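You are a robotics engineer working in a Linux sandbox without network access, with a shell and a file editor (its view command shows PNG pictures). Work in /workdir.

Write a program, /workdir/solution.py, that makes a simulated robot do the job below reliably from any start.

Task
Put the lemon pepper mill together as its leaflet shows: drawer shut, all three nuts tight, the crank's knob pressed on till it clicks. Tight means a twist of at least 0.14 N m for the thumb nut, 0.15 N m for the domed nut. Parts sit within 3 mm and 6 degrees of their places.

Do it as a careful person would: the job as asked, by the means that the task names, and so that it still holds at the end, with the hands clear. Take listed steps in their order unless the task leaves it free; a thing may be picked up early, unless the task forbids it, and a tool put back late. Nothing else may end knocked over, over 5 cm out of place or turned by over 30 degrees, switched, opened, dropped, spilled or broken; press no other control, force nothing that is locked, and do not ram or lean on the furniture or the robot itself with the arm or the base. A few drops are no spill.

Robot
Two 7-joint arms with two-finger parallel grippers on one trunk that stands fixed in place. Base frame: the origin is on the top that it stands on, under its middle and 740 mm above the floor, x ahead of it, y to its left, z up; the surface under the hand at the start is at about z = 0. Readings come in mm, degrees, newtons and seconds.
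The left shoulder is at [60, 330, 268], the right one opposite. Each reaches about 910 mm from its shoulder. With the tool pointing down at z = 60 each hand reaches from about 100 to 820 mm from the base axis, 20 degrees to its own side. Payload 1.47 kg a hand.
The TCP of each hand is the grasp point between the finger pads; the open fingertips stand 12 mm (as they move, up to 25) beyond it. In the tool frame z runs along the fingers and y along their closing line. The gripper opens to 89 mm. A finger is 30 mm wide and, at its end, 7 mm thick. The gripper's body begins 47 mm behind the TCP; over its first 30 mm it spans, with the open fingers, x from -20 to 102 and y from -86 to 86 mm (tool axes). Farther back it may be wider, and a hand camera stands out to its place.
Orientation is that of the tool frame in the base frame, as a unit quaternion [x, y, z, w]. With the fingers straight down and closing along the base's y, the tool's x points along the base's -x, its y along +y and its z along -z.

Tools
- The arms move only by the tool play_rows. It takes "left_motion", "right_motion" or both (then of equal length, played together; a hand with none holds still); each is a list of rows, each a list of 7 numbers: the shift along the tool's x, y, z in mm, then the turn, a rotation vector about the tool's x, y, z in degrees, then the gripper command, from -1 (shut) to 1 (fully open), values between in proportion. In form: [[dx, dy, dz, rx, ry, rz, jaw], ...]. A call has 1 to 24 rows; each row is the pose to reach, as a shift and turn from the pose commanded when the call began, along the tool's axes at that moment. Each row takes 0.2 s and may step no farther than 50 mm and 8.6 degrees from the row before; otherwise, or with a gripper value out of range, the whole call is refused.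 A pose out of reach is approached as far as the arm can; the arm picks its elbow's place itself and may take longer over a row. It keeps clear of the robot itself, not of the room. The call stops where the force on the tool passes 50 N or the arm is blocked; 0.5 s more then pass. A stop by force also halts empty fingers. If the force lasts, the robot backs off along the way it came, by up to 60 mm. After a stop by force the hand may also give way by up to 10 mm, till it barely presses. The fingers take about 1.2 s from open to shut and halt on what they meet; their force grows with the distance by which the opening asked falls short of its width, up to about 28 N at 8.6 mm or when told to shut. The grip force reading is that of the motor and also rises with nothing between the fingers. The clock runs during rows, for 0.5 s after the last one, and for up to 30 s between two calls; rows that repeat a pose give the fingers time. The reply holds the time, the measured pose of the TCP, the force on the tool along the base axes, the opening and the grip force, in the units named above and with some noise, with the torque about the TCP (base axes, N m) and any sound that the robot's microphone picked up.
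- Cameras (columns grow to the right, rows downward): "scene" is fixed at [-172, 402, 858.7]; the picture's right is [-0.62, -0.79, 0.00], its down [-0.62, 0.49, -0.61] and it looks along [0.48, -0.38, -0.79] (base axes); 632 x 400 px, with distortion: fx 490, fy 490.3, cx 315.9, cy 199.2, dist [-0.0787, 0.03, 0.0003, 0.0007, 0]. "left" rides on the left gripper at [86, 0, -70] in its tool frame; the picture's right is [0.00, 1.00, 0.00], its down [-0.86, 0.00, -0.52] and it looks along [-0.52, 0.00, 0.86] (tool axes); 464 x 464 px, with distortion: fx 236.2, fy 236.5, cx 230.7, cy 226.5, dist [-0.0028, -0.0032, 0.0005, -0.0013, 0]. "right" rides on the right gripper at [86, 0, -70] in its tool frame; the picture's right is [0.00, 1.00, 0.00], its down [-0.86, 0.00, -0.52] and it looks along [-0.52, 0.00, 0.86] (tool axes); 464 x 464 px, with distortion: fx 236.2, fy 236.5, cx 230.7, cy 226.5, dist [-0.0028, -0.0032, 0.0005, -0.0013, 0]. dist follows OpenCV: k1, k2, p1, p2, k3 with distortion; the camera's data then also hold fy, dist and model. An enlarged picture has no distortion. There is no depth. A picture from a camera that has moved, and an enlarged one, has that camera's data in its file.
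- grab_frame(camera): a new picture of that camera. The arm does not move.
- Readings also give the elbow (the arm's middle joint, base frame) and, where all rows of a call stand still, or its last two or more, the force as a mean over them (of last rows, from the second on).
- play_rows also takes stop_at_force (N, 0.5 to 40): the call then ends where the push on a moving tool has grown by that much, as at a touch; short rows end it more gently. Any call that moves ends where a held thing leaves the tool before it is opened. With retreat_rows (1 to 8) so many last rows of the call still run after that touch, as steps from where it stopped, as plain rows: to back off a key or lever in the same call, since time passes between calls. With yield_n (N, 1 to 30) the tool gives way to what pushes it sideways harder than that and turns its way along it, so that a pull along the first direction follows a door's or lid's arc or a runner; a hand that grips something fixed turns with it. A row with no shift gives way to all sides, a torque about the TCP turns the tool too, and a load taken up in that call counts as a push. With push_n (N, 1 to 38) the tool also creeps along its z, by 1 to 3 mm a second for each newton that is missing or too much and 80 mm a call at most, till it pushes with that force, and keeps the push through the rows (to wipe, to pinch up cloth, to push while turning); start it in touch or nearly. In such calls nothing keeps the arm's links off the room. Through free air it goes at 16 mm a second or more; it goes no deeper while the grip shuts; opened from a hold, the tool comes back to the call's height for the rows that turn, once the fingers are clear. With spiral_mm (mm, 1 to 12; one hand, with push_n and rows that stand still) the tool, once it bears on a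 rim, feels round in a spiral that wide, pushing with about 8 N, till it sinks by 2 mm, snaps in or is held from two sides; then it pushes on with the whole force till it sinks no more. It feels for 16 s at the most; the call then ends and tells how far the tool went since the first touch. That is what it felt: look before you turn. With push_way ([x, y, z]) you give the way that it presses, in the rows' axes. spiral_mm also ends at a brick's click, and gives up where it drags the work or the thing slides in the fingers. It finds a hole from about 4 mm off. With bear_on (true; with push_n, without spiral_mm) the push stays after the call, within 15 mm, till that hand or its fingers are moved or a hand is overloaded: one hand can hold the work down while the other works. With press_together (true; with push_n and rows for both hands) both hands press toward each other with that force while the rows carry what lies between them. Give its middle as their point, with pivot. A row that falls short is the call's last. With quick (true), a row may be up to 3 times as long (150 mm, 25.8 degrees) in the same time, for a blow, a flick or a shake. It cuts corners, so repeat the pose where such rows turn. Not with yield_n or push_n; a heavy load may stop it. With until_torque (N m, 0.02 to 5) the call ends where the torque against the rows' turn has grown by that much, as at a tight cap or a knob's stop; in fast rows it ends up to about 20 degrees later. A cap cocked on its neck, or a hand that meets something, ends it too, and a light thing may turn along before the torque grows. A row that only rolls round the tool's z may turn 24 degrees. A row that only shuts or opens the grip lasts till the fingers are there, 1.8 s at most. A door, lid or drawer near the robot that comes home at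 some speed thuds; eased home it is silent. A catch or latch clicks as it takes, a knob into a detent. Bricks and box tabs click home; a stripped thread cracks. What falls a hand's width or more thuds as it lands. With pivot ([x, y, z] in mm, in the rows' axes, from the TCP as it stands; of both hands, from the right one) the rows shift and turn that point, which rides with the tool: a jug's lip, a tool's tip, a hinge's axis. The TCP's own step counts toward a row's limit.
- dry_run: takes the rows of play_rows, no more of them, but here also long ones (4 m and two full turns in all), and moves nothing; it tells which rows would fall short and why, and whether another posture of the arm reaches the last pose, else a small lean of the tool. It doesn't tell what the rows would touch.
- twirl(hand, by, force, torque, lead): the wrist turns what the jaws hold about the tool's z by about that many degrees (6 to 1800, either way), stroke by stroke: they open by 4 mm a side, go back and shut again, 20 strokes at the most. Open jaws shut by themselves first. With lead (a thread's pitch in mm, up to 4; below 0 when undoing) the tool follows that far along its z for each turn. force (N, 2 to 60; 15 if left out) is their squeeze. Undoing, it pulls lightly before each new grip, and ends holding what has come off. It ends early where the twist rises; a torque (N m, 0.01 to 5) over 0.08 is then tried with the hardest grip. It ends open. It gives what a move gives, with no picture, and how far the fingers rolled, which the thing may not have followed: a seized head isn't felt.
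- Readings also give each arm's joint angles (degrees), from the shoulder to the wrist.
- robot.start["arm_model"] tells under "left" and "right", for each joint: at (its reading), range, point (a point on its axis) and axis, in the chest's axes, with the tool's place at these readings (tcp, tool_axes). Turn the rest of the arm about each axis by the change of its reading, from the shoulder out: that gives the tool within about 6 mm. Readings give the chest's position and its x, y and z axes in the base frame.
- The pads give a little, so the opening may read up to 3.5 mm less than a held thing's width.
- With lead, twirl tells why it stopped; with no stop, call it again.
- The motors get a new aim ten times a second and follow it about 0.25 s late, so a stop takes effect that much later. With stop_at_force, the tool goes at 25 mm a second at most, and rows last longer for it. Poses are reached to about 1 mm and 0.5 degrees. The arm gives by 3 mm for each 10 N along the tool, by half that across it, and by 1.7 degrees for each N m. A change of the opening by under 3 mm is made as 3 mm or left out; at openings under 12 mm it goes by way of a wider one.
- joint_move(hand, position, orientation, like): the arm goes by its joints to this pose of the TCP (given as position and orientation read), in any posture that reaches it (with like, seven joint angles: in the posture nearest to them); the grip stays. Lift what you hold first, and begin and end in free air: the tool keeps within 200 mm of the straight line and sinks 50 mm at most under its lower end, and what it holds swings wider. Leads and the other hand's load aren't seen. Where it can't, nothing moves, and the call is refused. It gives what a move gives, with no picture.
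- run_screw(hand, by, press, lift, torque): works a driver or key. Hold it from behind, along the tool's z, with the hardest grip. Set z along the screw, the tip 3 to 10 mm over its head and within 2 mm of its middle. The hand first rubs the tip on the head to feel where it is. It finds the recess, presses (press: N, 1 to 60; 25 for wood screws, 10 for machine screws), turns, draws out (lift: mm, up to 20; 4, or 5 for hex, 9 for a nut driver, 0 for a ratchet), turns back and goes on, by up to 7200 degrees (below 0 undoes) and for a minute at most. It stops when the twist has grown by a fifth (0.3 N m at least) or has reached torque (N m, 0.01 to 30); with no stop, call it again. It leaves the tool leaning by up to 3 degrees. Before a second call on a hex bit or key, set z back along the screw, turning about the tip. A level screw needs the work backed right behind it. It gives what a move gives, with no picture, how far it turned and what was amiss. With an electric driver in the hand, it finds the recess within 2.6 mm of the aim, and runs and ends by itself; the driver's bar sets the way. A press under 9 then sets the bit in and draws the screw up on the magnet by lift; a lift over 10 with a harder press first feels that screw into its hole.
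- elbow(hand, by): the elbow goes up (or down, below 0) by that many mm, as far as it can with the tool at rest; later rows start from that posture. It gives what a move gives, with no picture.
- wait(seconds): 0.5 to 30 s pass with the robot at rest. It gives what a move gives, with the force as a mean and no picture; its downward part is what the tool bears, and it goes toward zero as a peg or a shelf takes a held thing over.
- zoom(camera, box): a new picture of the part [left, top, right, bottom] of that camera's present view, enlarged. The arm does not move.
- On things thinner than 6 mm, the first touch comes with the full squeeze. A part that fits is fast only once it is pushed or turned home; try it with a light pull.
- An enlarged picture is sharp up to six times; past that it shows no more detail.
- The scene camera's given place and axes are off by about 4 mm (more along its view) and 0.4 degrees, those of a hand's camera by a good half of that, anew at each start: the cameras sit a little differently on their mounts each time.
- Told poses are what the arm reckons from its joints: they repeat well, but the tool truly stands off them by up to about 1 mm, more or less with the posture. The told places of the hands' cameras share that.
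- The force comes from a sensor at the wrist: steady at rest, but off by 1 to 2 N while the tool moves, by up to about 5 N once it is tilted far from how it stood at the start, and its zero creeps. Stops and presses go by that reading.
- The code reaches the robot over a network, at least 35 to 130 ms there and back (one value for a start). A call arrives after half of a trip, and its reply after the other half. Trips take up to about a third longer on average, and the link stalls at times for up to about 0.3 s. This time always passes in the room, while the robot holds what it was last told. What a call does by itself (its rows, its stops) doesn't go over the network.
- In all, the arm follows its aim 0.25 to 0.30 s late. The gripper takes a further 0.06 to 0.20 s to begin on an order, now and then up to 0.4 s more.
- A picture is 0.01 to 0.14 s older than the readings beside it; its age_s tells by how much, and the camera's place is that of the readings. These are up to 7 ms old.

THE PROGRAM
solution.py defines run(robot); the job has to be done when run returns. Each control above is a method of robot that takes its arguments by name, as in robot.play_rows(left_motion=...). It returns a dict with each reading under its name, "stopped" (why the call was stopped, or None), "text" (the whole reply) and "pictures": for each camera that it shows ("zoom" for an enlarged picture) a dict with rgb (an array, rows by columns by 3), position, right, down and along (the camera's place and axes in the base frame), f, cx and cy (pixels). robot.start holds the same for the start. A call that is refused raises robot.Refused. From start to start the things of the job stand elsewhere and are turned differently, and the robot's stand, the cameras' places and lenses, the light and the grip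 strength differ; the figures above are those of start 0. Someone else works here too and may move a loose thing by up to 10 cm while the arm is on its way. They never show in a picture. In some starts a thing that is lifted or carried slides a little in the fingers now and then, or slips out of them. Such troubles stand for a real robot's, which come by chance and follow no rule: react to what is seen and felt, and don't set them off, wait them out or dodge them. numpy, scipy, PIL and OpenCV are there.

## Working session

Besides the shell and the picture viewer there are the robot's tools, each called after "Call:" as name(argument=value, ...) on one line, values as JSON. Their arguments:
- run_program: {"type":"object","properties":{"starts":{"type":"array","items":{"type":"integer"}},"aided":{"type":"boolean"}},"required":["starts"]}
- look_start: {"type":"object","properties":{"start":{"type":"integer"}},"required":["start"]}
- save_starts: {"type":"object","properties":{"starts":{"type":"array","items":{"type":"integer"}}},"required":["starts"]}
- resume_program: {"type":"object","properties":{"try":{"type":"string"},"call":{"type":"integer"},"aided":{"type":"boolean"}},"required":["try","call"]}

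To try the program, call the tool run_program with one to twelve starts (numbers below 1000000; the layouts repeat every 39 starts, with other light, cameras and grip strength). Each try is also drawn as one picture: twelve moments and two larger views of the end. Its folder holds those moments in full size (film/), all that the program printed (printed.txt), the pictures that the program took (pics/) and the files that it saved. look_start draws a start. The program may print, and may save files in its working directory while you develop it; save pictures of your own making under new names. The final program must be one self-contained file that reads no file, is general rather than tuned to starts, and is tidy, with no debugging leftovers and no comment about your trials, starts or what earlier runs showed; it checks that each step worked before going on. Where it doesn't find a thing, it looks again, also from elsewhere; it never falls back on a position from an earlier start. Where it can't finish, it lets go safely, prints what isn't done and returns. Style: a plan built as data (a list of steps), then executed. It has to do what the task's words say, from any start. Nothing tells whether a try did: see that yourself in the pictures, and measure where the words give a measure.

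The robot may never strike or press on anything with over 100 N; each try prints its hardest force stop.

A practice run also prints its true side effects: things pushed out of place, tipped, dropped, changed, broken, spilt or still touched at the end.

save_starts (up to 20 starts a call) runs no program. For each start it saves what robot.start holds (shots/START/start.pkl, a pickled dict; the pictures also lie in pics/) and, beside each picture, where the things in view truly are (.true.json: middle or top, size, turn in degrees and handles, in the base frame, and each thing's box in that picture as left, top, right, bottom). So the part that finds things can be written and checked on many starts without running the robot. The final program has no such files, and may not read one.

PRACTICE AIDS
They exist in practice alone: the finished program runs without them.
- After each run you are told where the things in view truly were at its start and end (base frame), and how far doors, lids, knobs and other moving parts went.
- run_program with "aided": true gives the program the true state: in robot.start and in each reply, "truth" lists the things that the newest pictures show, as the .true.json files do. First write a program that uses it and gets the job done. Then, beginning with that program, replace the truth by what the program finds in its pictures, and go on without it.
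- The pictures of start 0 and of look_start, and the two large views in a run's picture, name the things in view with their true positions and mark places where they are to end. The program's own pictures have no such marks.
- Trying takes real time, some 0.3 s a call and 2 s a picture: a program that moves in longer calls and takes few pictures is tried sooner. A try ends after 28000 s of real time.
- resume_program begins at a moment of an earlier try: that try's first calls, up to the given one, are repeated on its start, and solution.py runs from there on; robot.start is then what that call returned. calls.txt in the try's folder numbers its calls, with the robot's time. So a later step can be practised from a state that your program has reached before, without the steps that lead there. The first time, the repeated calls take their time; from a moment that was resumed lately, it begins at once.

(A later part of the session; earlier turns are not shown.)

```bash
cd /workdir && cat src/80_plan.py src/95_dev.py src/96_truth.py; cat dev/mk.sh dev/ed.py
```

```text
# ---------------------------------------------------------------- the plan

PARTS = {"box": BOX, "hopper": HOPPER, "drawer": DRAWER, "crank": CRANK, "ring burr": RING,
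         "first thumb nut": THUMB_NUT, "second thumb nut": THUMB_NUT, "knob": KNOB, "domed nut": DOMED_NUT,
         "collar": COLLAR, "shaft": SHAFT}


@dataclass(frozen=True)
class Step:
    what: str
    action: object
    part: str = None
    base: str = "box"
    seat: Pose = None              # where the part comes to rest, in the frame of the base
    mouth: float = 0.0             # how far above its seat the part first meets the mill
    torque: float = 0.0


PLAN = [
    Step("find the parts", look_round),
    Step("make room round the box", make_room),
    Step("slide the drawer in", slide_in, "drawer"),
    Step("push the drawer shut", push_shut, "drawer"),
    Step("set the ring burr in", set_on, "ring burr", "box", flat(0, 0, 56), mouth=18),
    Step("set the shaft in", set_on, "shaft", "box", flat(0, 0, 56), mouth=28),
    Step("set the hopper on", set_on, "hopper", "box", flat(0, 0, 74), mouth=75),
    Step("set the first thumb nut on", set_on, "first thumb nut", "box", flat(62, 0, 84), mouth=4),
    Step("tighten the first thumb nut", tighten, "first thumb nut", "box", flat(62, 0, 78), torque=0.14),
    Step("set the second thumb nut on", set_on, "second thumb nut", "box", flat(-62, 0, 84), mouth=4),
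    Step("tighten the second thumb nut", tighten, "second thumb nut", "box", flat(-62, 0, 78), torque=0.14),
    Step("set the collar on", set_on, "collar", "shaft", flat(0, 0, 54), mouth=39),
    Step("set the crank on", set_on, "crank", "shaft", flat(0, 0, 70), mouth=23),
    Step("set the domed nut on", set_on, "domed nut", "shaft", flat(0, 0, 87.5), mouth=5),
    Step("hold the crank", hold_crank),
    Step("tighten the domed nut", tighten, "domed nut", "shaft", flat(0, 0, 81.7), torque=0.15),
    Step("free the crank", free_crank),
    Step("turn the crank along the box", turn_crank, "domed nut"),
    Step("set the knob on", set_on, "knob", "crank", flat(72, 0, 9), mouth=14),
    Step("press the knob on", press_on, "knob"),
    Step("level the crank", level_crank, "knob", "crank", flat(72, 0, 9)),
]
LAST_STEP = Step("take the hands away", stand_back)
ATTEMPTS = 5


def carry_out(bench, step):
    """Try a step, several times if need be. Returns whether it worked."""
    for attempt in range(ATTEMPTS):
        try:
            if attempt:
                bench.recover()
            step.action(bench, step)
            return True
        except (Trouble, bench.robot.Refused) as trouble:
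            print(f"Trying to {step.what}: {trouble}.")
            bench.in_doubt |= isinstance(trouble, Surprise)
            log('TROUBLE', step.what, trouble)  # DEV
    return False


def run(robot):
    first = dev_start(robot)  # DEV
    bench = Bench(robot, [Part(name, kind) for name, kind in PARTS.items()])
    dev_restore(bench, first)  # DEV
    for number, step in enumerate(PLAN):
        if number < first: continue  # DEV
        if dev_step(bench, number, step): return  # DEV
        if not carry_out(bench, step):
            print("Not done: " + "; ".join(left.what for left in PLAN[number:]) + ".")
            break
    carry_out(bench, LAST_STEP)


import pickle, sys
np.set_printoptions(precision=2, suppress=True, linewidth=200)
COUNT = [0, 0]; LAST = [None]
def caller():
    f = sys._getframe(2); names = []
    while f and f.f_code.co_name != 'run' and len(names) < 7:
        names.append(f.f_code.co_name); f = f.f_back
    return [n for n in names if n not in ('note', 'play', 'picture', 'look_at', '<lambda>', '<listcomp>')]
def trace(h):
    ex = [l for l in h.text.split('\n') if not l.startswith(('left_', 'right_', 'chest')) and 'joints allow' not in l]
    with open('trace.txt', 'a') as f:
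        print(ex[0], h.side[0], '<'.join(caller()[:4]), h.pose.at, 'yaw %.1f' % h.pose.yaw, 'F', h.force, 'T', h.torque, 'w', h.opening, 'j', h.joints.round().astype(int), ' | '.join(ex[1:]), file=f)
def keep(h, reply, told):
    COUNT[0] += 1; LAST[0] = reply.get('truth')
    name = 'v%03d_%s' % (COUNT[0], caller()[0] if caller() else 'x')
    with open('trace.txt', 'a') as f: print('PIC', name, file=f)
    pickle.dump(dict(shot=reply['pictures']['zoom'], told=(told.at, told.axes), err=h.mount_error, truth=reply.get('truth'), tool=(h.pose.at, h.pose.axes), opening=h.opening, side=h.side), open(name + '.pkl', 'wb'))
def log(*a):
    with open('trace.txt', 'a') as f: print('##', *a, file=f)
def ps(p): return '%s yaw %.1f tilt %.1f' % (p.at, p.yaw, np.degrees(np.arccos(min(1, abs(p.axes[2, 2])))))
FOUND = []


KINDS = {'mill box': BOX, 'mill drawer': DRAWER, 'ring burr': RING, 'burr shaft': SHAFT, 'copper hopper': HOPPER, 'setting collar': COLLAR, 'crank': CRANK, 'thumb nut': THUMB_NUT, 'domed nut': DOMED_NUT, 'crank knob': KNOB}
def true_pose(t):
    p = flat(t['centre'][0], t['centre'][1], t['foot_top_z'][0], t['yaw'])
    if t['name'] == 'mill drawer': p = p @ flat(0, -29)
    if t['name'] == 'crank': p = p @ flat(-35, 0)
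    return p
def note_fit(view, part, edges, pose, quality):
    T = [t for t in (LAST[0] or []) if KINDS.get(t['name']) is part.kind]; s = ''
    if T:
        t = min(T, key=lambda t: length(true_pose(t).at - pose.at)); p = true_pose(t)
        s = 'TRUE-est %s dyaw %.1f tilt %s' % (p.at - pose.at, wrap(p.yaw - pose.yaw, part.kind.symmetry) if part.kind.symmetry else 0, t['tilt'])
    log('fit', part.name, ps(pose), 'q %.2f n %d' % (quality, len(edges)), 'moved', pose.at - part.pose.at, '%.1f' % wrap(pose.yaw - part.pose.yaw), s)
    pickle.dump(pose.carry(edges), open('e%03d.pkl' % COUNT[0], 'wb'))
def resumed(robot): return robot.start['t'] > 0
def pp(p): return None if p is None else (p.at, p.axes)
def up(p): return None if p is None else Pose(*p)
def dev_step(bench, number, step):
    import time
    bench.hands[0].rest()
    t = bench.hands[0].text.split('\n')[0]
    log('STEP', number, step.what, t, 'cpu %.0f' % time.process_time())
    H = bench.hands
    pickle.dump(dict(number=number, parts=[(pp(p.pose), p.fitted) for p in bench.parts], hands=[(h.mount_error, h.table_tone, h.jaw, h.model, h.lens) for h in H],
                     hand=H.index(bench.hand) if bench.hand else None, helper=H.index(bench.helper) if bench.helper else None,
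                     rest={k: getattr(bench, k) for k in ('clutter', 'on_table', 'kept_free', 'surveys')}), open('state%02d.pkl' % number, 'wb'))
    return number >= STOP_AT
STOP_AT = 99
def dev_start(robot):
    if not resumed(robot): return 0
    d = pickle.load(open('/workdir/dev/resume.pkl', 'rb'))
    robot.start['arm_model'] = {s: h[3] for s, h in zip(SURVEY, d['hands'])}; robot.start['pictures'] = {s: h[4] for s, h in zip(SURVEY, d['hands'])}
    return d['number']
def dev_restore(bench, first):
    if not first: return
    d = pickle.load(open('/workdir/dev/resume.pkl', 'rb'))
    for part, (p, f) in zip(bench.parts, d['parts']): part.pose, part.fitted = up(p), f
    for h, v in zip(bench.hands, d['hands']): h.mount_error, h.table_tone, h.jaw = v[:3]
    bench.hand = None if d['hand'] is None else bench.hands[d['hand']]; bench.helper = None if d['helper'] is None else bench.hands[d['helper']]
    for k, v in d['rest'].items(): setattr(bench, k, v)
#!/bin/bash
# dev build: numbered sources + optional extra file
cd /workdir; cat src/[0-9]*.py $@ > solution.py; python3 -c "import ast;ast.parse(open('solution.py').read())"
class F:
    def __init__(s,n):
        import glob; s.p=glob.glob('/workdir/src/%s*'%n)[0]; s.t=open(s.p).read()
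    def __enter__(s): return s
    def __exit__(s,a,*r):
        if a is None: open(s.p,'w').write(s.t)
    def rep(s,a,b,n=1):
        assert s.t.count(a)>=1 and (n is None or s.t.count(a)==n),(s.p,s.t.count(a),a); s.t=s.t.replace(a,b)
    def span(s,a,b,new):
        i=s.t.index(a); j=s.t.index(b,i+1) if b else len(s.t); s.t=s.t[:i]+new+s.t[j:]
```

```bash
cd /workdir && cat src/30_vision.py src/40_find.py
```

```text
# ---------------------------------------------------------------- measuring in pictures

class View:
    """An undistorted picture and the pose of the camera that took it."""

    def __init__(self, picture, told, mount_error):
        self.rgb = picture["rgb"]
        self.focal = picture["f"]
        self.middle = np.array([picture["cx"], picture["cy"]])
        self.told = told
        self.correct(mount_error)
        red, green, blue = cv2.split(np.log(self.rgb.astype(np.float32) + 12))
        self.tones = cv2.merge([cv2.GaussianBlur((red + green + blue) / 3, (0, 0), 0.9),
                                cv2.GaussianBlur(red - green, (0, 0), 1.2),
                                cv2.GaussianBlur(blue - green, (0, 0), 1.2)])

    def correct(self, mount_error):
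        self.camera = self.told @ Pose(mount_error[:3], turned(mount_error[3:]))

    def project(self, points):
        seen = (points - self.camera.at) @ self.camera.axes
        return self.middle + self.focal * seen[..., :2] / np.maximum(seen[..., 2:], 1.0)

    def shows(self, pixels, border=3):
        return ((pixels > border) & (pixels < np.array(self.rgb.shape[1::-1]) - 1 - border)).all(-1)

    def sample(self, pixels):
        """Brightness, redness and blueness (all logarithmic) at an array of rows of pixels."""
        return cv2.remap(self.tones, pixels.astype(np.float32), None, cv2.INTER_LINEAR,
                         borderMode=cv2.BORDER_REPLICATE)

    def scale(self, point):
        """Pixels for each mm at a point."""
        return self.focal / max(1.0, (point - self.camera.at) @ self.camera.axes[:, 2])

    def nearest_edges(self, edges, reach):
        """For each sample of the edges: the best edge within reach (pixels), its normal, whether there is one."""
        pixels = self.project(edges)
        spot, along = pixels[:, 0], pixels[:, 1] - pixels[:, 0]
        along /= np.linalg.norm(along, axis=1, keepdims=True) + 1e-9
        normal = along[:, ::-1] * [1, -1]
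        steps = np.arange(-np.ceil(reach) - 1.5, np.ceil(reach) + 1.6, 0.5)
        track = spot[:, None] + steps[None, :, None] * normal[:, None]
        tones = sum(self.sample(track + k * along[:, None]) for k in (-2, 0, 2)) / 3
        slope = np.linalg.norm((tones[:, 4:] - tones[:, :-4]) * TONE_WEIGHTS, axis=2)
        before, here, after, steps = slope[:, :-2], slope[:, 1:-1], slope[:, 2:], steps[3:-3]
        worth = ((here >= before) & (here > after) & (here > 0.05)) * np.sqrt(here) * np.exp(-0.5 * (steps / reach) ** 2)
        best = np.arange(len(spot)), worth.argmax(1)
        found = (worth[best] > 0) & self.shows(spot)
        bend = np.minimum(before[best] - 2 * here[best] + after[best], -1e-6)
        offset = np.where(found, steps[best[1]] + 0.25 * (before[best] - after[best]) / bend, 0)
        return spot + offset[:, None] * normal, normal, found

    def contrast_across(self, edges):
        """How much the picture differs between the two sides of the edges."""
        spot, normal, found = self.nearest_edges(edges, 2.0)
        sides = self.sample(spot[:, None] + [[-4], [4]] * normal[:, None])
        return float(np.mean(found * np.minimum(0.8, np.linalg.norm((sides[:, 0] - sides[:, 1]) * TONE_WEIGHTS, axis=1))))


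TONE_WEIGHTS = np.array([1.0, 2.0, 1.2], np.float32)


def fit(views, model, spread, reach):
    """Find the values for which model(values), a list of edges for each view, lies on the pictures' edges.

    The values start at zero and are expected within their spread; reach is the search range in mm.
    Returns them with the share of the samples that ended on an edge.
    """
    stiffness = 1 / np.array(spread, float) ** 2
    values = np.zeros(len(spread))
    scales = [view.scale(edges[:, 0].mean(0)) for view, edges in zip(views, model(values))]
    for span in np.geomspace(reach, 0.4, 6):
        shown = model(values)
        reaches = [max(2.0, span * scale) for scale in scales]
        hits = [view.nearest_edges(edges, r) for view, edges, r in zip(views, shown, reaches)]
        goal, normal, found = (np.concatenate(column) for column in zip(*hits))
        slack = np.concatenate([np.full(len(edges), r / 3) for edges, r in zip(shown, reaches)])

        def misses(trial):
            pixels = [view.project(edges[:, 0]) for view, edges in zip(views, model(trial))]
            return ((np.concatenate(pixels) - goal) * normal).sum(1)

        miss = misses(values)
        slopes = np.stack([(misses(values + 0.01 * unit) - miss) / 0.01 for unit in np.eye(len(values))], 1)
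        change = np.zeros(len(values))
        for soft in (3, 3, 2, 2, 1, 1, 1, 1):
            weighted = slopes.T * found / (1 + ((miss + slopes @ change) / (soft * slack)) ** 2) ** 2
            change = -np.linalg.solve(weighted @ slopes + np.diag(stiffness), weighted @ miss + stiffness * values)
        values = values + change
    inside = np.concatenate([view.shows(view.project(edges[:, 0])) for view, edges in zip(views, model(values))])
    on_edge = found & (np.abs(misses(values)) < 2 * slack)
    return values, on_edge.sum() / max(inside.sum(), 0.5 * len(inside))


def fit_pose(views, edges, guess, spread, reach):
    """The pose of a part near a guess, and how well it fits. Edges are given for each view.

    The spread tells how far off the guess may be along and about the part's own axes.
    """
    free = np.flatnonzero(spread)

    def pose(values):
        change = np.zeros(6)
        change[free] = values
        return guess @ Pose(change[:3], turned(change[3:]))

    values, quality = fit(views, lambda trial: list(map(pose(trial).carry, edges)), np.array(spread)[free], reach)
    return pose(values), quality


def best_of(fits):
    return max(fits, key=lambda fitted: fitted[-1])


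def fit_upright(view, kind, edges, guess, reach):
    """The pose of a part whose height is known, and how well it fits."""
    return fit_pose([view], [edges], guess, (5, 5, 0, 0, 0, 10 if kind.symmetry else 0), reach)


def refit_upright(view, kind, edges, fitted):
    """Improve on a fit that may have caught on the wrong ones of some neighbouring edges."""
    def worth(trial):
        return trial[1] * view.contrast_across(trial[0].carry(edges)) * (1.06 if trial is fitted else 1)

    for jump in (5.5, 2.0):
        fitted = max([fitted] + [fit_upright(view, kind, edges, fitted[0] @ flat(*jump * heading(way)), jump / 2)
                                 for way in range(0, 360, 90)], key=worth)
    return fitted


def fit_mount(views, edges, guess):
    """The error of the camera's mount, from pictures of one upright part taken from several sides."""
    def model(values):
        for view in views:
            view.correct(values[3:])
        return [(guess @ flat(values[0], values[1], 0, values[2])).carry(edges)] * len(views)

    values, quality = fit(views, model, [5, 5, 5, 2, 2, 2, 0.25, 0.25, 0.25], 9.0)
    return values[3:], guess @ flat(values[0], values[1], 0, values[2]), quality


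# ---------------------------------------------------------------- finding things on the table

CELL = 3.0
GRID = np.stack(np.meshgrid(np.arange(-60, 780, CELL), np.arange(-600, 1000, CELL), indexing="ij"), -1)
BEFORE_ROBOT = (np.abs(GRID - [260, 0]) < [160, 320]).all(-1)


def disk(radius):
    return cv2.getStructuringElement(cv2.MORPH_ELLIPSE, (2 * radius + 1,) * 2)


def on_grid(view, image, z):
    """What an image of the view holds above each cell of the grid at a height; zero outside of it."""
    camera, (right, down) = view.camera, view.middle
    lens = np.array([[view.focal, 0, right], [0, view.focal, down], [0, 0, 1]])
    plane = np.array([[0, CELL, 0], [CELL, 0, 0], np.append(GRID[0, 0], z) - camera.at]).T
    return cv2.warpPerspective(image.astype(np.float32), lens @ camera.axes.T @ plane, GRID.shape[1::-1],
                               flags=cv2.INTER_LINEAR | cv2.WARP_INVERSE_MAP)


def pooled(views, images, z):
    """The mean of one image for each view above each cell, and how many views show the cell."""
    count = sum(on_grid(view, np.ones(view.rgb.shape[:2]), z) for view in views)
    return sum(on_grid(view, image, z) for view, image in zip(views, images)) / np.maximum(count, 1), count


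def tone_of_table(views):
    shown = [on_grid(view, np.ones(view.rgb.shape[:2]), 0) * BEFORE_ROBOT > 0.99 for view in views]
    return np.median(np.concatenate([on_grid(view, view.tones, 0)[cells] for view, cells in zip(views, shown)]), 0)


def tell_table(view, table_tone):
    """Mark the pixels of a view that show the bare table, and rate all tones against these."""
    brightness, redness, blueness = cv2.split(view.tones - table_tone)
    alike = (redness < 0.12) & (np.abs(blueness) < 0.14)
    rough = cv2.GaussianBlur(np.abs(brightness - cv2.GaussianBlur(brightness, (0, 0), 1.5)), (0, 0), 1.5)
    grain, exposure = (np.median(rough[alike]), np.median(brightness[alike])) if alike.mean() > 0.03 else (0, 0)
    covered = cv2.morphologyEx((~alike | (rough > max(0.008, 2.8 * grain))).astype(np.uint8), cv2.MORPH_CLOSE, disk(5))
    for contour in cv2.findContours(covered, cv2.RETR_LIST, cv2.CHAIN_APPROX_SIMPLE)[0]:
        if cv2.minEnclosingCircle(contour)[1] < 40:
            cv2.fillConvexPoly(covered, cv2.convexHull(contour), 1)
    view.bare = covered == 0
    view.plain = alike & (rough < 0.02)
    view.contrast = view.tones - table_tone - np.float32([exposure, 0, 0])


def sightings(views, kind, allowed):
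    """The best places, with scores, where the views show a part's colour on its edges and the table round it."""
    likeness = [np.exp(-0.5 * (((view.contrast - kind.tone) / [0.35, 0.08, 0.12]) ** 2).sum(2)) for view in views]
    likeness = [cv2.dilate(image * ~view.plain, disk(2)) for view, image in zip(views, likeness)]
    edges, foot, around, rim = kind.edges[::2, 0].copy(), kind.contour(-6, 3), kind.contour(9, 0), 45
    edges[:, 2] = np.round(edges[:, 2] / 4) * 4
    layers = {z: pooled(views, likeness, z)[0] for z in set(edges[:, 2])}
    layers[3] = pooled(views, [~view.bare for view in views], 3)[0]
    layers[0] = np.minimum(1, 2.5 * pooled(views, [view.plain for view in views], 0)[0])
    layers = {z: np.pad(layer, rim) for z, layer in layers.items()}
    rows, columns = GRID.shape[:2]

    def mean_at(points, yaw):
        cells = np.round(flat(yaw=yaw).carry(points)[:, :2] / CELL).astype(int) + rim
        return sum(layers[z][i:i + rows, j:j + columns] for (i, j), z in zip(cells, points[:, 2])) / len(points)

    best, best_yaw = np.zeros((rows, columns)), np.zeros((rows, columns))
    for yaw in range(0, int(kind.symmetry), 4) if kind.symmetry > 90 else [0]:
        score = mean_at(edges, yaw) * mean_at(foot, yaw) * mean_at(around, yaw) ** 3 * allowed
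        best_yaw[score > best] = yaw
        best = np.maximum(best, score)
    found = []
    while len(found) < 4 and best.max() > max([0.15] + [0.7 * score for score, _ in found]):
        cell = np.unravel_index(best.argmax(), best.shape)
        found.append((best[cell], flat(*GRID[cell], 0, best_yaw[cell])))
        best[np.linalg.norm(GRID - GRID[cell], axis=2) < 30] = 0
    return found


def find(views, kind, allowed):
    """The pose of a part in the allowed cells of the grid, or None."""
    found = []
    for score, pose in sightings(views, kind, allowed):
        showing = [view for view in views if view.shows(view.project(pose.carry(kind.edges[:, 0]))).mean() > 0.8]
        showing = sorted(showing, key=lambda view: length(view.camera.at - pose.at))[:3]
        for guess in [pose, pose @ flat(yaw=180)] if kind is BOX else [pose]:
            fits = [fit_upright(view, kind, kind.edges_from(guess.inverse().carry(view.camera.at)), guess, 6.0)
                    for view in showing] or [(guess, 0.0)]
            quality = np.mean([quality for _, quality in fits])
            found.append((score * (0.3 + quality), best_of(fits)[0]))
    log('find', kind.name, [(round(float(s), 2), p.at[:2].round().tolist(), round(p.yaw)) for s, p in found])  # DEV
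    FOUND[:] = sorted(found, key=lambda f: -f[0])  # DEV
    return max(found, key=lambda sighting: sighting[0])[1] if found else None


def cells_near(discs, distance):
    """The cells of the grid within a distance of any of the discs."""
    cells = np.zeros(GRID.shape[:2], np.uint8)
    for x, y, radius, _ in discs:
        row, column = np.round(([x, y] - GRID[0, 0]) / CELL)
        cv2.circle(cells, (int(column), int(row)), int(round((radius + distance) / CELL)), 1, -1)
    return cells > 0


def opened(cells, width):
    """The cells without what is narrower than a width."""
    square = np.ones((int(width / CELL) | 1,) * 2, np.uint8)
    return cv2.morphologyEx(cells.astype(np.uint8), cv2.MORPH_OPEN, square, borderValue=0) > 0


def map_table(views, known):
    """The cells in which there is table, and discs for all that stands on it besides the known discs.

    Wide things are leaflets that lean back; smaller ones are taken to be as high as a jar.
    """
    share, count = pooled(views, [~view.bare for view in views], 8)
    bare = (count > 0.99) & (share < 0.85)
    on_table = np.broadcast_to(bare.sum(0) * CELL > 150, bare.shape)
    unknown = on_table & ~bare & ~cells_near(known, 20)
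    leaflets = opened(unknown & (GRID[..., 0] > 300), 150)
    tops = np.where(opened(unknown & (count > 0.99), 15), 95.0, 0.0)
    tops[cv2.dilate(leaflets.astype(np.uint8), disk(4)) > 0] = 0
    tops[leaflets] = np.minimum(270, 12 + 1.8 * CELL * leaflets.cumsum(0))[leaflets]
    spots, tops = GRID[::3, ::3], tops[::3, ::3]
    return on_table & (count > 0.99), np.column_stack([spots[tops > 0], np.full((tops > 0).sum(), 6.5), tops[tops > 0]])
```

```bash
cd /workdir && cat dev/x_dome11.py; echo ------; cat dev/x_wall.py; echo -----; cat dev/x_wall1.py; ls; ls runs 2>/dev/null | tail -30; nproc; free -g
```

```text
TRUTH=[None]; V=[0]
_note=Hand.note
def note(self,reply,aim=None):
    TRUTH[0]=reply.get('truth') or TRUTH[0]; _note(self,reply,aim)
Hand.note=note
def TT():
    T={t['name']:t for t in TRUTH[0]}; return T['domed nut'],T['burr shaft'],T['crank']
def zz(a): return '%d/%d/%d'%(a['foot_top_z'][0],a['centre'][2],a['foot_top_z'][1])
def nn():
    a,b,c=TT(); return (a['yaw']-b['yaw'])%360
def tr():
    a,b,c=TT()
    return 'n %d cs %d c %d t %s %s %s z %s sh %s cr %s'%(nn(),wrap(c['yaw']-b['yaw'],90),c['yaw'],a['tilt'],b['tilt'],c['tilt'],zz(a),zz(b),zz(c))
def xwrench(hand,nut,start,torque,way=1,most=110,push=None,stepd=4):
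    hand.move(start); idle=hand.twist(); grip(hand,nut); log('x grip',tr()); hit=False
    if push: hand.play([hand.aim]*12,push_n=push); log('x pushed',hand.force,hand.pose.at[2],tr())
    for turn in np.arange(stepd,most,stepd):
        if push: hand.play([hand.aim@flat(yaw=way*stepd/2),hand.aim@flat(yaw=way*stepd)])
        else: hand.follow([start@flat(yaw=way*turn)],turn=stepd/2+.1)
        a=hand.torque[2]-idle; hand.rest(); b=hand.torque[2]-idle
        log('x',turn,'%.2f %.2f'%(a,b),hand.opening,hand.force,tr())
        if way*b>torque: hit=True; break
    if push: hand.play([hand.aim@flat(z=-push*.3)]*2)
    hand.open_to(nut.kind.hold.width+8); hand.rest(); hand.aim=hand.pose
    log('x open',tr())
    return hit
def xgrip(bench, step):
    crank=bench.part('crank')
    axis, discs = bench.part("shaft").pose.at, bench.obstacles(crank)
    choices = []
    for hand, aside, lean in product(bench.hands, range(-45, 46, 15), (60,)):
        toward, turner = crank.pose.yaw+180 + aside, bench.other(hand)
        tool = pointing_down(*crank.pose.carry([72,0,6]), toward, lean) @ flat(z=10-fingertip(20))
        outside = tool@flat(z=-40)
        distance = length((axis - turner.shoulder)[:2])
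        if hand.side=='left' and hand.reaches(tool, outside) and abs(wrap(toward-bearing(axis-hand.shoulder)))<80:
            room = min(gap(pose.carry(gripper_points(36)), discs) for pose in (tool, outside))
            if room > 1:
                choices.append((hand.strain_at(tool) + 10 / room + abs(aside)/30, hand, [outside, tool]))
    log('x choices',len(choices),ps(crank.pose))
    choice = bench.go_to_best(choices)
    h=bench.hand; h.open_to(36)
    h.feel(choice[2][1]); h.open_to(0); log('x gripped',h.opening,h.force,tr())
    pose=crank.pose
    for _ in range(2):
        level=flat(*pose.at[:2],126.0-(0.7 if V[0]%2 else 0),pose.yaw)
        h.move(level@pose.inverse()@h.aim,stride=2,turn=2); h.rest(); log('x level',h.force,tr())
        c=TT()[2]
        if c['tilt']==0 or c['foot_top_z'][0]>=125: break
        pose=level@pitched(c['tilt'])
    bench.helper = h; h.mount_error=np.zeros(6)
def xtighten(bench,step):
    nut, seat = bench.part(step.part), bench.part(step.base).pose @ step.seat
    middle = reach_round(bench, nut, [hand for hand in bench.hands if hand is not bench.helper])
    hand = bench.hand
    S=dict(total=0,last=nn()); log('x start',tr())
    def total():
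        S['total']+=wrap(S['last']-nn()); S['last']=nn(); return S['total']
    def mid(): return middle.raised(-min(5.8,total()/360))
    for _ in range(20):
        if total()>2090: break
        by=min(130,2100-total()); m=mid(); hand.move(m@flat(yaw=wrap(m.yaw-hand.aim.yaw)))
        stroke(hand,nut,m@flat(yaw=-65),m@flat(0,0,by/360,by-65)); total()
    log('x total',total())
    xwrench(hand,nut,mid()@flat(yaw=-65),.3,1,125,None,6)
    xwrench(hand,nut,mid()@flat(yaw=-65),.3,1,125,None,6)
    for k in range(4):
        m=mid(); hand.move(m@flat(yaw=wrap(m.yaw-hand.aim.yaw))); hand.move(m@flat(yaw=-65),turn=23); grip(hand,nut); T=[]
        for turn in (0,65): hand.follow([m@flat(yaw=turn)],turn=8 if k<4 else 23); T.append(hand.torque[2])
        hand.open_to(32); log('x force',total(),np.array(T),tr())
    xwrench(hand,nut,mid()@flat(yaw=65),1,-1,70,None,6)
def tr_thumb():
    return ' '.join('yaw %d z %s t %s'%(t['yaw'],zz(t),t['tilt']) for t in TRUTH[0] if t['name']=='thumb nut' and t['centre'][2]>40)
_run=run
def run(robot):
    global STOP_AT,ATTEMPTS,tr
    import os
    for v in range(1,9):
        try: os.mkdir('/workdir/dev/claim/%d'%v); break
        except FileExistsError: pass
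    log('x variant',v); V[0]=v
    ATTEMPTS=2; T=replace(PLAN[15],action=xtighten)
    def orient(bench,step):
        sh=bench.part('shaft'); way=bearing(bench.hands[1].shoulder-sh.pose.at)
        sh.pose=min([sh.pose@flat(yaw=k) for k in (0,90,180,270)],key=lambda p:abs(wrap(p.yaw-way)))
    PLAN[:]=[PLAN[i] for i in (0,4,5,6)]+[Step('o',orient),PLAN[12],Step('grip',xgrip),PLAN[13],T,PLAN[16]]; ATTEMPTS=4
    STOP_AT=len(PLAN)-1
    _run(robot)
------

TRUTH=[None]; V=[0]
_note=Hand.note
def note(self,reply,aim=None):
    TRUTH[0]=reply.get('truth') or TRUTH[0]; _note(self,reply,aim)
Hand.note=note
def TT():
    T={t['name']:t for t in TRUTH[0]}; return T['domed nut'],T['burr shaft'],T['crank']
def zz(a): return '%d/%d/%d'%(a['foot_top_z'][0],a['centre'][2],a['foot_top_z'][1])
def nn():
    a,b,c=TT(); return (a['yaw']-b['yaw'])%360
S={}
def total():
    if not S: S.update(total=2105,last=nn())
    S['total']+=wrap(S['last']-nn()); S['last']=nn(); return S['total']
def tr():
    a,b,c=TT()
    return 'T%d m%d cs%d t%d%d%d'%(total(),(a['yaw']-c['yaw'])%45,wrap(c['yaw']-b['yaw'],90),a['tilt'],b['tilt'],c['tilt'])
def zs(): return ' '.join(zz(t) for t in TT())
def setup(robot):
    first = dev_start(robot)
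    bench = Bench(robot, [Part(name, kind) for name, kind in PARTS.items()])
    dev_restore(bench, first)
    hand,H=bench.hand,bench.helper; nut=bench.part('domed nut')
    hand.look_at(nut.pose.carry(nut.kind.edges),80)
    return bench,hand,H,nut
-----
def run(robot):
    bench,hand,H,nut=setup(robot)
    log('x start',tr(),zs())
    hub=flat(*hand.pose.at[:2],132,TT()[2]['yaw']); H0=H.aim
    def hp(d): return hub@d@hub.inverse()@H0
    W={'up':pitched(-1.5),'dn':pitched(1.5),'r+':Pose(np.zeros(3),turned([2.5,0,0])),'r-':Pose(np.zeros(3),turned([-2.5,0,0])),'x+':flat(1.5),'x-':flat(-1.5)}
    start=pointing_down(*hand.pose.at[:2],165.5,-57.4); wig=0
    for k in range(7):
        hand.move(start); idle=hand.twist(); grip(hand,nut); log('x grip',tr(),zs())
        for turn in range(5,131,5):
            hand.follow([start@flat(yaw=turn)],turn=5.1); T=hand.torque[2]-idle
            log('x %.2f'%T,hand.opening,tr())
            if T>0.27 and wig<5:
                hand.rest(); T=hand.torque[2]-idle; log('x rest %.2f'%T,tr())
                if T>0.24:
                    wig+=1
                    for name,d in W.items():
                        H.follow([hp(d)]); hand.rest(); T=hand.torque[2]-idle; log('x',name,'%.2f'%T,H.force,tr())
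                        if T<0.14: break
                    H.follow([H0])
        hand.open_to(32); hand.rest(); log('x open',tr(),zs())
        if total()>2520: break
dev
old
pics
runs
shots
solution.py
src
start0
036_start37
037_start37
038_start37
039_start115
039_start37
039_start76
040_start115
040_start37
040_start76
041_start115
041_start154
041_start193
041_start37
042_start115
042_start154
042_start232
042_start37
043_start115
043_start154
043_start232
043_start37
044_start115
044_start154
044_start232
044_start37
045_start115
045_start154
045_start232
045_start37
046_start115
2
               total        used        free      shared  buff/cache   available
Mem:               3           0           3           0           0           3
Swap:              0           0           0
```

```bash
cd /workdir && grep -l "x pushed" runs/*/trace.txt; for f in $(grep -l "x pushed" runs/*/trace.txt | head -2); do grep -A12 "x pushed" <(grep '^##' $f) | cut -c1-130 | tail -28; done; ls dev; cat dev/x.sh dev/hl.sh dev/tr.sh dev/rs.sh
```

```text
B.py
L.py
b2.py
base.py
cal37.npy
claim
ed.py
hl.sh
lay.py
leaf.png
m.png
m0.png
m1.png
meas1.py
meas2.py
meas3.py
meas4.py
mk.sh
mont.py
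resume.pkl
rs.sh
shaftpics.pkl
st_a.pkl
st_b.pkl
st_c.pkl
st_e.pkl
t1.py
t10.py
t11.py
t12.py
t13.py
t2.py
t20.py
t21.py
t3.py
t4.py
t5.py
t6.py
t7.py
t8.py
t9.py
tr.sh
trace.txt
vt.py
x.sh
x_dome.py
x_dome10.py
x_dome11.py
x_dome5.py
x_dome6.py
x_dome7.py
x_dome8.py
x_dome9.py
x_thumb.py
x_wall.py
x_wall1.py
grep '^## x\|TROUB' /workdir/runs/$1*/trace.txt -h | sed -E 's/  +/ /g; s/## x //; s/\[ /[/'
#!/bin/bash
# headline log of a run: hl.sh run from to width
d=$(ls -d /workdir/runs/$1* | tail -1)
sed -n "/^## STEP ${2:-0} /,/^## STEP ${3:-99} /p" $d/trace.txt | grep '^##' | sed -E 's/  +/ /g; s/\[ /[/g; s/ \]/]/g; s/^## //; s/ tilt 0\.[0-9]//; s/ tilt 0$//; s/TRUE-est/T-e/' | cut -c1-${4:-200}
#!/bin/bash
# show trace of newest (or given) run without joints
d=$(ls -d /workdir/runs/${1:-[0-9]}* | tail -1); echo $d
sed -E 's/ j \[[^]]*\]//; s/follow<//; s/  +/ /g' $d/trace.txt | grep -v ' rest<\| __init__' | cut -c1-${2:-260}
#!/bin/bash
# prepare a resume: rs.sh rundir step
cd /workdir; d=$(ls -d runs/$1* | tail -1); cp $d/state$(printf %02d $2).pkl dev/resume.pkl
t=$(grep "^## STEP $2 " $d/trace.txt | sed -E 's/.*t: ([0-9.]+).*/\1/'); echo $d; grep " $t s" $d/calls.txt
```

```bash
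cd /workdir && for r in runs/04[0-5]* runs/039*; do if grep -q "x force" $r/trace.txt; then echo $r $(grep "x variant" $r/trace.txt); grep "^## x force" $r/trace.txt | cut -c10-100; fi; done
```

```text
runs/042_start115 ## x variant 4
e 2160.0 [0.07 0.1 ] n 51 cs 4 c -15 t 0 0 0 z 137/147/157 sh 56/102/149 cr 0/12/23
e 2160.0 [0.13 0.14] n 51 cs 21 c -15 t 0 0 0 z 137/147/157 sh 56/102/149 cr 0/12/23
e 2160.0 [0.14 0.09] n 51 cs -29 c -15 t 0 0 0 z 137/147/157 sh 56/102/149 cr 0/12/23
e 2160.0 [0.1  0.14] n 51 cs 11 c -15 t 0 0 0 z 137/147/157 sh 56/102/149 cr 0/12/23
e 2160.0 [0.17 0.12] n 51 cs -41 c -15 t 0 0 0 z 137/147/157 sh 56/102/149 cr 0/12/23
e 2160.0 [0.08 0.11] n 51 cs -25 c -15 t 0 0 0 z 137/147/157 sh 56/102/149 cr 0/12/23
e 2160.0 [0.16 0.18] n 51 cs 15 c -15 t 0 0 0 z 137/147/157 sh 56/102/149 cr 0/12/23
e 2160.0 [0.12 0.12] n 51 cs -35 c -15 t 0 0 0 z 137/147/157 sh 56/102/149 cr 0/12/23
runs/042_start154 ## x variant 1
e 2161.0 [0.18 0.17] n 198 cs -12 c -15 t 1 1 0 z 137/147/157 sh 56/102/149 cr 0/12/23
e 2160.0 [0.15 0.13] n 199 cs 29 c -15 t 0 0 0 z 137/147/157 sh 56/102/149 cr 0/12/23
e 2160.0 [0.11 0.18] n 199 cs -21 c -15 t 0 0 0 z 137/147/157 sh 56/102/149 cr 0/12/23
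e 2160.0 [0.2  0.18] n 199 cs 18 c -15 t 0 0 0 z 137/147/157 sh 56/102/149 cr 0/12/23
e 2160.0 [0.1  0.09] n 199 cs 33 c -15 t 0 0 0 z 137/147/157 sh 56/102/149 cr 0/12/23
e 2160.0 [0.17 0.17] n 199 cs -17 c -15 t 1 1 0 z 137/147/157 sh 56/102/149 cr 0/12/23
e 2160.0 [0.18 0.14] n 199 cs 23 c -15 t 1 1 0 z 137/147/157 sh 56/102/149 cr 0/12/23
e 2160.0 [0.05 0.1 ] n 199 cs 33 c -15 t 1 1 0 z 137/147/158 sh 56/103/149 cr 0/12/23
runs/042_start232 ## x variant 2
e 2157.0 [0.15 0.16] n 78 cs -13 c -15 t 0 0 0 z 138/147/157 sh 56/102/149 cr 0/12/23
e 2159.0 [0.1  0.07] n 76 cs 1 c -15 t 0 0 0 z 138/147/157 sh 56/102/149 cr 0/12/23
e 2159.0 [0.1  0.14] n 76 cs 40 c -15 t 0 0 0 z 137/147/157 sh 56/102/149 cr 0/12/23
e 2160.0 [0.16 0.16] n 75 cs -11 c -15 t 0 0 0 z 137/147/157 sh 56/102/149 cr 0/12/23
e 2160.0 [0.08 0.07] n 75 cs -1 c -15 t 0 0 0 z 137/147/157 sh 56/102/149 cr 0/12/23
e 2160.0 [0.17 0.2 ] n 75 cs 43 c -15 t 0 0 0 z 137/147/157 sh 56/102/149 cr 0/12/23
e 2160.0 [0.15 0.14] n 75 cs -7 c -15 t 0 0 0 z 137/147/157 sh 56/102/149 cr 0/12/23
e 2160.0 [0.08 0.06] n 75 cs 33 c -15 t 0 0 0 z 137/147/157 sh 56/102/149 cr 0/12/23
runs/042_start37 ## x variant 3
e 2160.0 [0.18 0.15] n 86 cs -5 c -15 t 0 0 0 z 137/147/157 sh 56/102/149 cr 0/12/23
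e 2159.0 [0.16 0.18] n 87 cs 11 c -15 t 0 0 0 z 137/147/157 sh 56/102/149 cr 0/12/23
e 2160.0 [0.1  0.16] n 86 cs -40 c -15 t 0 0 0 z 137/147/157 sh 56/102/149 cr 0/12/23
e 2160.0 [0.12 0.09] n 86 cs 0 c -15 t 0 0 0 z 137/147/157 sh 56/102/149 cr 0/12/23
e 2160.0 [0.14 0.14] n 86 cs 37 c -15 t 0 0 0 z 137/147/157 sh 56/102/149 cr 0/12/23
e 2160.0 [0.18 0.14] n 86 cs -35 c -15 t 0 0 0 z 137/147/157 sh 56/102/149 cr 0/12/23
e 2160.0 [0.11 0.14] n 86 cs 5 c -15 t 0 0 0 z 137/147/157 sh 56/102/149 cr 0/12/23
e 2160.0 [0.19 0.22] n 86 cs 44 c -15 t 0 0 0 z 137/147/157 sh 56/102/149 cr 0/12/23
runs/043_start37 ## x variant 3
e 2057.0 [0.05 0.28] n 317 cs 1 c 80 t 4 4 8 z 137/148/159 sh 56/103/151 cr 115/133/151
e 2058.0 [0.04 0.26] n 316 cs 0 c 79 t 4 4 7 z 137/148/159 sh 56/103/151 cr 115/133/151
e 2058.0 [0.04 0.29] n 316 cs 0 c 79 t 4 4 7 z 137/148/159 sh 56/103/151 cr 116/133/151
e 2058.0 [0.03 0.28] n 316 cs 0 c 79 t 4 4 7 z 137/148/159 sh 56/103/151 cr 116/133/151
runs/044_start115 ## x variant 4
e 2370.0 [0.09 0.13] n 322 cs 7 c 87 t 1 1 1 z 137/147/157 sh 56/102/149 cr 125/137/149
e 2370.0 [0.41 0.12] n 322 cs 7 c 87 t 1 1 1 z 137/147/157 sh 56/102/149 cr 125/137/149
e 2370.0 [0.37 0.07] n 322 cs 7 c 87 t 1 1 1 z 137/147/157 sh 56/102/149 cr 125/137/149
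e 2370.0 [0.39 0.12] n 322 cs 7 c 87 t 1 1 1 z 137/147/157 sh 56/102/149 cr 125/137/149
runs/044_start154 ## x variant 2
e 2370.0 [0.09 0.16] n 321 cs 7 c 84 t 1 1 1 z 137/147/157 sh 56/103/149 cr 125/137/149
e 2370.0 [0.36 0.16] n 321 cs 6 c 83 t 1 1 1 z 137/147/157 sh 56/103/149 cr 125/137/150
e 2370.0 [0.42 0.16] n 321 cs 6 c 83 t 1 1 1 z 137/147/157 sh 56/102/149 cr 125/137/149
e 2370.0 [0.46 0.17] n 321 cs 6 c 83 t 1 1 1 z 137/147/157 sh 56/103/149 cr 125/137/149
runs/044_start232 ## x variant 1
e 2353.0 [0.36 0.1 ] n 321 cs 6 c 87 t 0 0 0 z 137/147/157 sh 56/102/149 cr 125/137/148
e 2353.0 [0.35 0.1 ] n 321 cs 6 c 87 t 0 0 0 z 137/147/157 sh 56/102/149 cr 125/137/148
e 2353.0 [0.36 0.11] n 321 cs 6 c 87 t 0 0 0 z 137/147/157 sh 56/102/149 cr 125/137/148
e 2353.0 [0.34 0.11] n 321 cs 6 c 87 t 0 0 0 z 137/147/157 sh 56/102/149 cr 125/137/148
runs/045_start154 ## x variant 2
e [0.02 0.09 0.15] tot 2190 box -93 hop 86 t 0 z 78/86/94 h 74/92/110
e [0.04 0.12 0.08] tot 2192 box -94 hop 86 t 0 z 78/86/94 h 74/92/110
e [0.12 0.14 0.19] tot 2193 box -94 hop 85 t 0 z 78/86/94 h 74/92/110
e [0.16 0.16 0.22] tot 2194 box -98 hop 81 t 0 z 78/86/94 h 74/92/110
runs/045_start37 ## x variant 1
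e [ 0.18  0.14 -0.2 ] tot 2193 box -94 hop 86 t 0 z 78/86/94 h 74/92/110
e [0.16 0.16 0.2 ] tot 2194 box -130 hop 50 t 0 z 78/86/94 h 74/92/110
e [0.33 0.24 0.34] tot 2195 box -173 hop 7 t 0 z 78/86/94 h 74/92/110
e [0.33 0.33 0.38] tot 2197 box -174 hop 6 t 0 z 78/86/94 h 74/92/110
```

```bash
cd /workdir && dev/x.sh 042_start154 | cut -c1-100 | awk 'NR<=40' | awk '{print $1,$2,$3,$4,$8,$9,$10,$11}' | paste - - ; echo; dev/x.sh 044_start154 | cut -c1-100 | awk '{print $1,$2,$3,$4,$8,$9,$10,$11,$12,$13}' | paste - - ; sed -n 25,48p dev/x_dome10.py
```

```text
variant 1      	## TROUBLE set the the domed nut is
choices 14      	start n 199 cs t 0 0 0
total 2106.0      	grip n 253 cs t 0 0 0
6 0.02 0.01 23.6 n 247 cs -10	12 0.02 0.02 23.6 n 241 cs -10
18 0.02 0.01 23.6 n 235 cs -10	24 0.01 0.01 23.6 ] n 229 cs
30 0.05 0.05 23.6 n 223 cs -10	36 0.09 0.09 23.6 n 217 cs -10
42 0.13 0.13 23.6 n 211 cs -10	48 0.12 0.09 23.6 n 210 cs -5
54 0.08 0.07 23.6 n 211 cs 2	60 0.14 0.14 23.6 n 210 cs 7
66 0.16 0.15 23.6 ] n 207 cs	72 0.18 0.16 23.6 n 204 cs 13
78 0.12 0.12 23.6 n 204 cs 19	84 0.11 0.11 23.6 n 205 cs 26
90 0.07 0.07 23.6 n 205 cs 32	96 0.14 0.13 23.6 n 205 cs 38
102 0.16 0.12 23.6 n 205 cs 43	108 0.15 0.15 23.6 n 204 cs -41
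114 0.10 0.08 23.6 n 204 cs -35	120 0.03 0.04 23.6 n 205 cs -28
open n 205 cs t 0 0 0	force 2161.0 [0.18 0.17] -12 c -15 t
force 2160.0 [0.15 0.13] 29 c -15 t	force 2160.0 [0.11 0.18] -21 c -15 t
force 2160.0 [0.2 0.18] 18 c -15 t	force 2160.0 [0.1 0.09] 33 c -15 t
force 2160.0 [0.17 0.17] -17 c -15 t	force 2160.0 [0.18 0.14] 23 c -15 t
force 2160.0 [0.05 0.1 cs 33 c -15	grip n 198 cs t 1 1 0
6 -0.19 -0.18 22.0 n 203 cs 32	12 -0.19 -0.17 22.0 n 206 cs 29
18 -0.15 -0.14 22.0 n 211 cs 29	24 -0.10 -0.09 22.0 n 218 cs 29

variant 2        	choices 3 [290.1 42.66 tilt 4.3    
gripped 20.0 [0.6 0.2 cs 1 c 86 t 0	level [0.5 0.2 -1.8] 0 c 86 t 0 1
start n 171 cs t 0 0 1 z 143/153/163	total 2099.0        
grip n 232 cs t 0 0 1 z 138/148/157	6 0.02 0.02 23.6 n 226 cs 6 c 85
12 0.02 0.02 23.6 n 220 cs 6 c 85	18 0.03 0.03 23.6 n 214 cs 6 c 85
24 0.03 0.03 23.6 n 209 cs 6 c 85	30 0.03 0.02 23.6 n 203 cs 6 c 85
36 0.05 0.03 23.6 n 197 cs 6 c 85	42 0.03 0.02 23.6 n 191 cs 6 c 85
48 0.05 0.04 23.6 n 185 cs 6 c 85	54 0.05 0.04 23.6 n 179 cs 6 c 85
60 0.05 0.04 23.6 n 173 cs 6 c 85	66 0.06 0.04 23.6 n 167 cs 6 c 85
72 0.02 0.03 23.6 n 163 cs 6 c 85	78 -0.01 0.00 22.4 n 167 cs 6 c 85
84 0.06 0.04 22.4 n 161 cs 6 c 85	90 0.06 0.04 22.4 n 155 cs 6 c 85
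96 0.06 0.04 22.4 n 150 cs 7 c 85	102 0.04 0.04 22.4 n 143 cs 6 c 85
108 0.06 0.04 22.4 n 137 cs 6 c 85	114 0.05 0.04 22.4 n 131 cs 6 c 85
120 0.05 0.04 22.4 n 125 cs 6 c 85	open n 125 cs t 1 1 1 z 137/147/157
grip n 125 cs t 1 1 1 z 137/147/157	6 0.12 0.04 23.6 n 121 cs 7 c 85
12 0.11 0.05 23.6 n 114 cs 7 c 85	18 0.14 0.06 23.6 n 109 cs 8 c 85
24 0.17 0.08 23.6 n 104 cs 8 c 85	30 0.03 0.04 23.6 n 97 cs 7 c 85
36 0.06 0.04 23.6 n 91 cs 7 c 85	42 0.07 0.04 23.6 n 85 cs 7 c 85
48 0.06 0.04 23.6 n 79 cs 7 c 85	54 0.16 0.05 23.6 n 74 cs 8 c 85
60 0.17 0.08 24.0 n 74 cs 8 c 84	66 0.13 0.08 24.0 n 73 cs 8 c 84
72 0.08 0.06 23.6 n 73 cs 8 c 84	78 0.00 0.01 23.2 n 73 cs 8 c 84
84 0.01 0.03 22.4 n 73 cs 9 c 85	90 0.23 0.10 22.4 n 70 cs 8 c 84
96 0.23 0.10 22.4 n 65 cs 9 c 84	102 0.08 0.04 22.4 ] n 57 cs 7 c
108 0.09 0.05 22.4 n 51 cs 7 c 84	114 0.08 0.05 22.4 n 45 cs 7 c 84
120 0.08 0.05 22.4 n 39 cs 7 c 84	open n 38 cs t 1 1 1 z 137/147/157
force 2370.0 [0.09 0.16] 7 c 84 t 1 1	force 2370.0 [0.36 0.16] 6 c 83 t 1 1
force 2370.0 [0.42 0.16] 6 c 83 t 1 1	force 2370.0 [0.46 0.17] 6 c 83 t 1 1
grip n 321 cs t 1 1 1 z 137/147/157	6 -0.15 -0.14 24.0 n 322 cs 7 c 84
12 -0.06 -0.06 23.6 n 322 cs 7 c 84	18 0.01 0.01 22.8 n 321 cs 7 c 84
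24 -0.19 -0.19 22.4 n 321 cs 6 c 84	30 -0.42 -0.42 22.4 n 321 cs 6 c 87
36 -0.26 -0.27 23.2 n 321 cs 6 c 87	42 -0.26 -0.25 23.6 n 321 cs 6 c 87
48 -0.21 -0.20 24.0 n 321 cs 6 c 87	54 -0.14 -0.14 24.0 n 322 cs 7 c 87
60 -0.07 -0.07 23.6 n 322 cs 7 c 87	66 0.00 0.01 22.8 n 322 cs 7 c 87
open n 322 cs t 1 1 1 z 137/147/157	
    hand.open_to(nut.kind.hold.width+8); hand.rest(); hand.aim=hand.pose
    log('x open',tr())
    return hit
def xgrip(bench, step):
    crank=bench.part('crank')
    axis, discs = bench.part("shaft").pose.at, bench.obstacles(crank)
    choices = []
    for hand, aside, lean in product(bench.hands, range(-45, 46, 15), (60,)):
        toward, turner = crank.pose.yaw+180 + aside, bench.other(hand)
        tool = pointing_down(*crank.pose.carry([72,0,6]), toward, lean) @ flat(z=10-fingertip(20))
        outside = tool@flat(z=-40)
        distance = length((axis - turner.shoulder)[:2])
        if hand.side=='left' and hand.reaches(tool, outside) and abs(wrap(toward-bearing(axis-hand.shoulder)))<80:
            room = min(gap(pose.carry(gripper_points(36)), discs) for pose in (tool, outside))
            if room > 1:
                choices.append((hand.strain_at(tool) + 10 / room + abs(aside)/30, hand, [outside, tool]))
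    log('x choices',len(choices),ps(crank.pose))
    choice = bench.go_to_best(choices)
    h=bench.hand; h.open_to(36)
    h.feel(choice[2][1]); h.open_to(0); log('x gripped',h.opening,h.force,tr())
    h.move(h.aim.raised(72*np.sin(np.radians(crank.pose.dip))),stride=2); h.rest(); log('x level',h.force,tr())
    for _ in range(3):
        c=TT()[2]
        if c['tilt']==0: break
```

```bash
cd /workdir && for n in 5 6 7 8 9; do echo "== $n"; grep -n "PLAN\[:\]\|xwrench(hand\|V\[0\]" dev/x_dome$n.py | grep -v "^.*def " | cut -c1-170; done; for r in runs/039* runs/040* runs/041*; do echo $r $(grep -c "^## x" $r/trace.txt) $(grep "^## x" $r/trace.txt | tail -1 | cut -c1-120); done; dev/x.sh 045_start154 | cut -c1-70 | sed -n 3,30p | paste - -
```

```text
== 5
46:    xwrench(hand,nut,mid()@flat(yaw=-65),1,1,50,None,8)
47:    xwrench(hand,nut,mid()@flat(yaw=-65),1,1,50,15,8)
49:    xwrench(hand,nut,mid()@flat(yaw=-65),.3,1,125,None,6)
50:    xwrench(hand,nut,mid()@flat(yaw=-65),.3,1,60,None,6)
51:    xwrench(hand,nut,mid()@flat(yaw=-65),.35,1,60,18,6)
52:    xwrench(hand,nut,mid()@flat(yaw=-65),.3,1,40,None,6)
53:    xwrench(hand,nut,mid()@flat(yaw=65),1,-1,125,None,6)
== 6
60:    for t in (.3,.3): xwrench(hand,nut,start,t,1,90,None,6)
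61:    xwrench(hand,nut,end,1,-1,100,None,6)
73:    if v==1: PLAN[:]=[PLAN[0],PLAN[7],replace(PLAN[8],action=xtighten),PLAN[16]]; tr=tr_thumb
74:    if v==2: PLAN[:]=[PLAN[i] for i in (0,4,5,13)]+[replace(T,what='pre'),Step('grip',xgrip),T,PLAN[16]]
75:    if v==3: PLAN[:]=[PLAN[i] for i in (0,4,5,12,13)]+[Step('grip',xgrip),T,PLAN[16]]
== 7
63:    for t in (.3,.3,.3): xwrench(hand,nut,start,t,1,110,None,6)
64:    xwrench(hand,nut,end,1,-1,100,None,6)
77:    PLAN[:]=[PLAN[i] for i in (0,4,5)]+[Step('grip',xgrip),PLAN[12],PLAN[13],T,PLAN[16]]
== 8
93:    PLAN[:]=[PLAN[i] for i in (0,4,5)]+[Step('grip',xgrip),PLAN[12],PLAN[13],T,PLAN[16]]
== 9
61:    xwrench(hand,nut,mid()@flat(yaw=-65),.3,1,125,None,6)
66:    xwrench(hand,nut,mid()@flat(yaw=65),1,-1,70,None,6)
84:    PLAN[:]=[PLAN[i] for i in (0,4,5)]+[D,Step('grip',xgrip),T,PLAN[16]]; ATTEMPTS=4
runs/039_start115 70 ## x open n 71 cs -10 c -15 t 0 0 0 z 138/147/157 sh 56/102/149 cr 0/12/23
runs/039_start37 68 ## x open yaw -144 z 78/86/94 t 0
runs/039_start76 1 ## x variant 3
runs/040_start115 94 ## x open n 232 cs -5 c -92 t 1 1 1 z 138/148/158 sh 56/103/149 cr 124/137/149
runs/040_start37 92 ## x open n 248 cs 6 c 139 t 2 2 2 z 138/148/158 sh 56/103/150 cr 125/139/152
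runs/040_start76 2 ## x choices 14
runs/041_start115 45 ## x pic 88 open 2386.0 [-0.7 -0.4 -1. ] 169.7 n 309 cs -6 c 148 t 2 2 1 z 137/148/158 sh 56/103/150 cr 125/138/150
runs/041_start154 45 ## x pic 88 open 2343.0 [-0.8 -0.5 0.1] 170.1 n 352 cs -7 c 141 t 3 3 3 z 137/147/158 sh 56/103/150 cr 125/138/152
runs/041_start193 1 ## x variant 1
runs/041_start37 45 ## x pic 87 open 2337.0 [-0.2 -0.3 0.1] 169.6 n 352 cs -7 c 141 t 3 3 3 z 137/147/158 sh 56/103/150 cr 125/138/151
total 2105.0	force [0.02 0.09 0.15] tot 2190 box -93 hop 86 t 0 z 78/86/94 h 74/92/
force [0.04 0.12 0.08] tot 2192 box -94 hop 86 t 0 z 78/86/94 h 74/92/	force [0.12 0.14 0.19] tot 2193 box -94 hop 85 t 0 z 78/86/94 h 74/92/
force [0.16 0.16 0.22] tot 2194 box -98 hop 81 t 0 z 78/86/94 h 74/92/	grip tot 2193 box -98 hop 82 t 0 z 78/86/94 h 74/92/110
6 0.13 0.08 22.0 7 2193 -98.0 	12 0.07 0.03 21.6 6 2193 -98.0 
18 0.00 -0.02 21.2 7 2193 -98.0 	24 0.16 0.15 20.4 5 2193 -98.0 
30 0.37 0.20 20.8 4 2194 -98.0 	36 0.26 0.15 21.6 3 2194 -98.0 
42 0.21 0.16 21.6 2 2194 -98.0 	48 0.17 0.09 22.0 4 2194 -98.0 
54 0.10 0.08 22.0 2 2194 -98.0 	open tot 2195 box -97 hop 83 t 0 z 78/86/94 h 74/92/110
grip tot 2195 box -97 hop 83 t 0 z 78/86/94 h 74/92/110	6 0.03 0.05 21.2 7 2195 -97.0 
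12 0.08 0.10 20.8 4 2195 -97.0 	18 -0.29 -0.11 20.4 5 2194 -97.0 
24 -0.25 -0.16 21.2 4 2193 -97.0 	30 -0.25 -0.15 21.6 5 2193 -97.0 
36 -0.16 -0.10 22.0 3 2193 -97.0 	42 -0.13 -0.02 22.0 3 2192 -97.0 
48 -0.04 -0.05 21.6 3 2192 -97.0 	54 0.00 0.11 21.2 3 2192 -97.0 
60 -0.03 0.13 20.4 3 2192 -97.0 	66 -0.30 -0.08 20.4 4 2192 -97.0 
```

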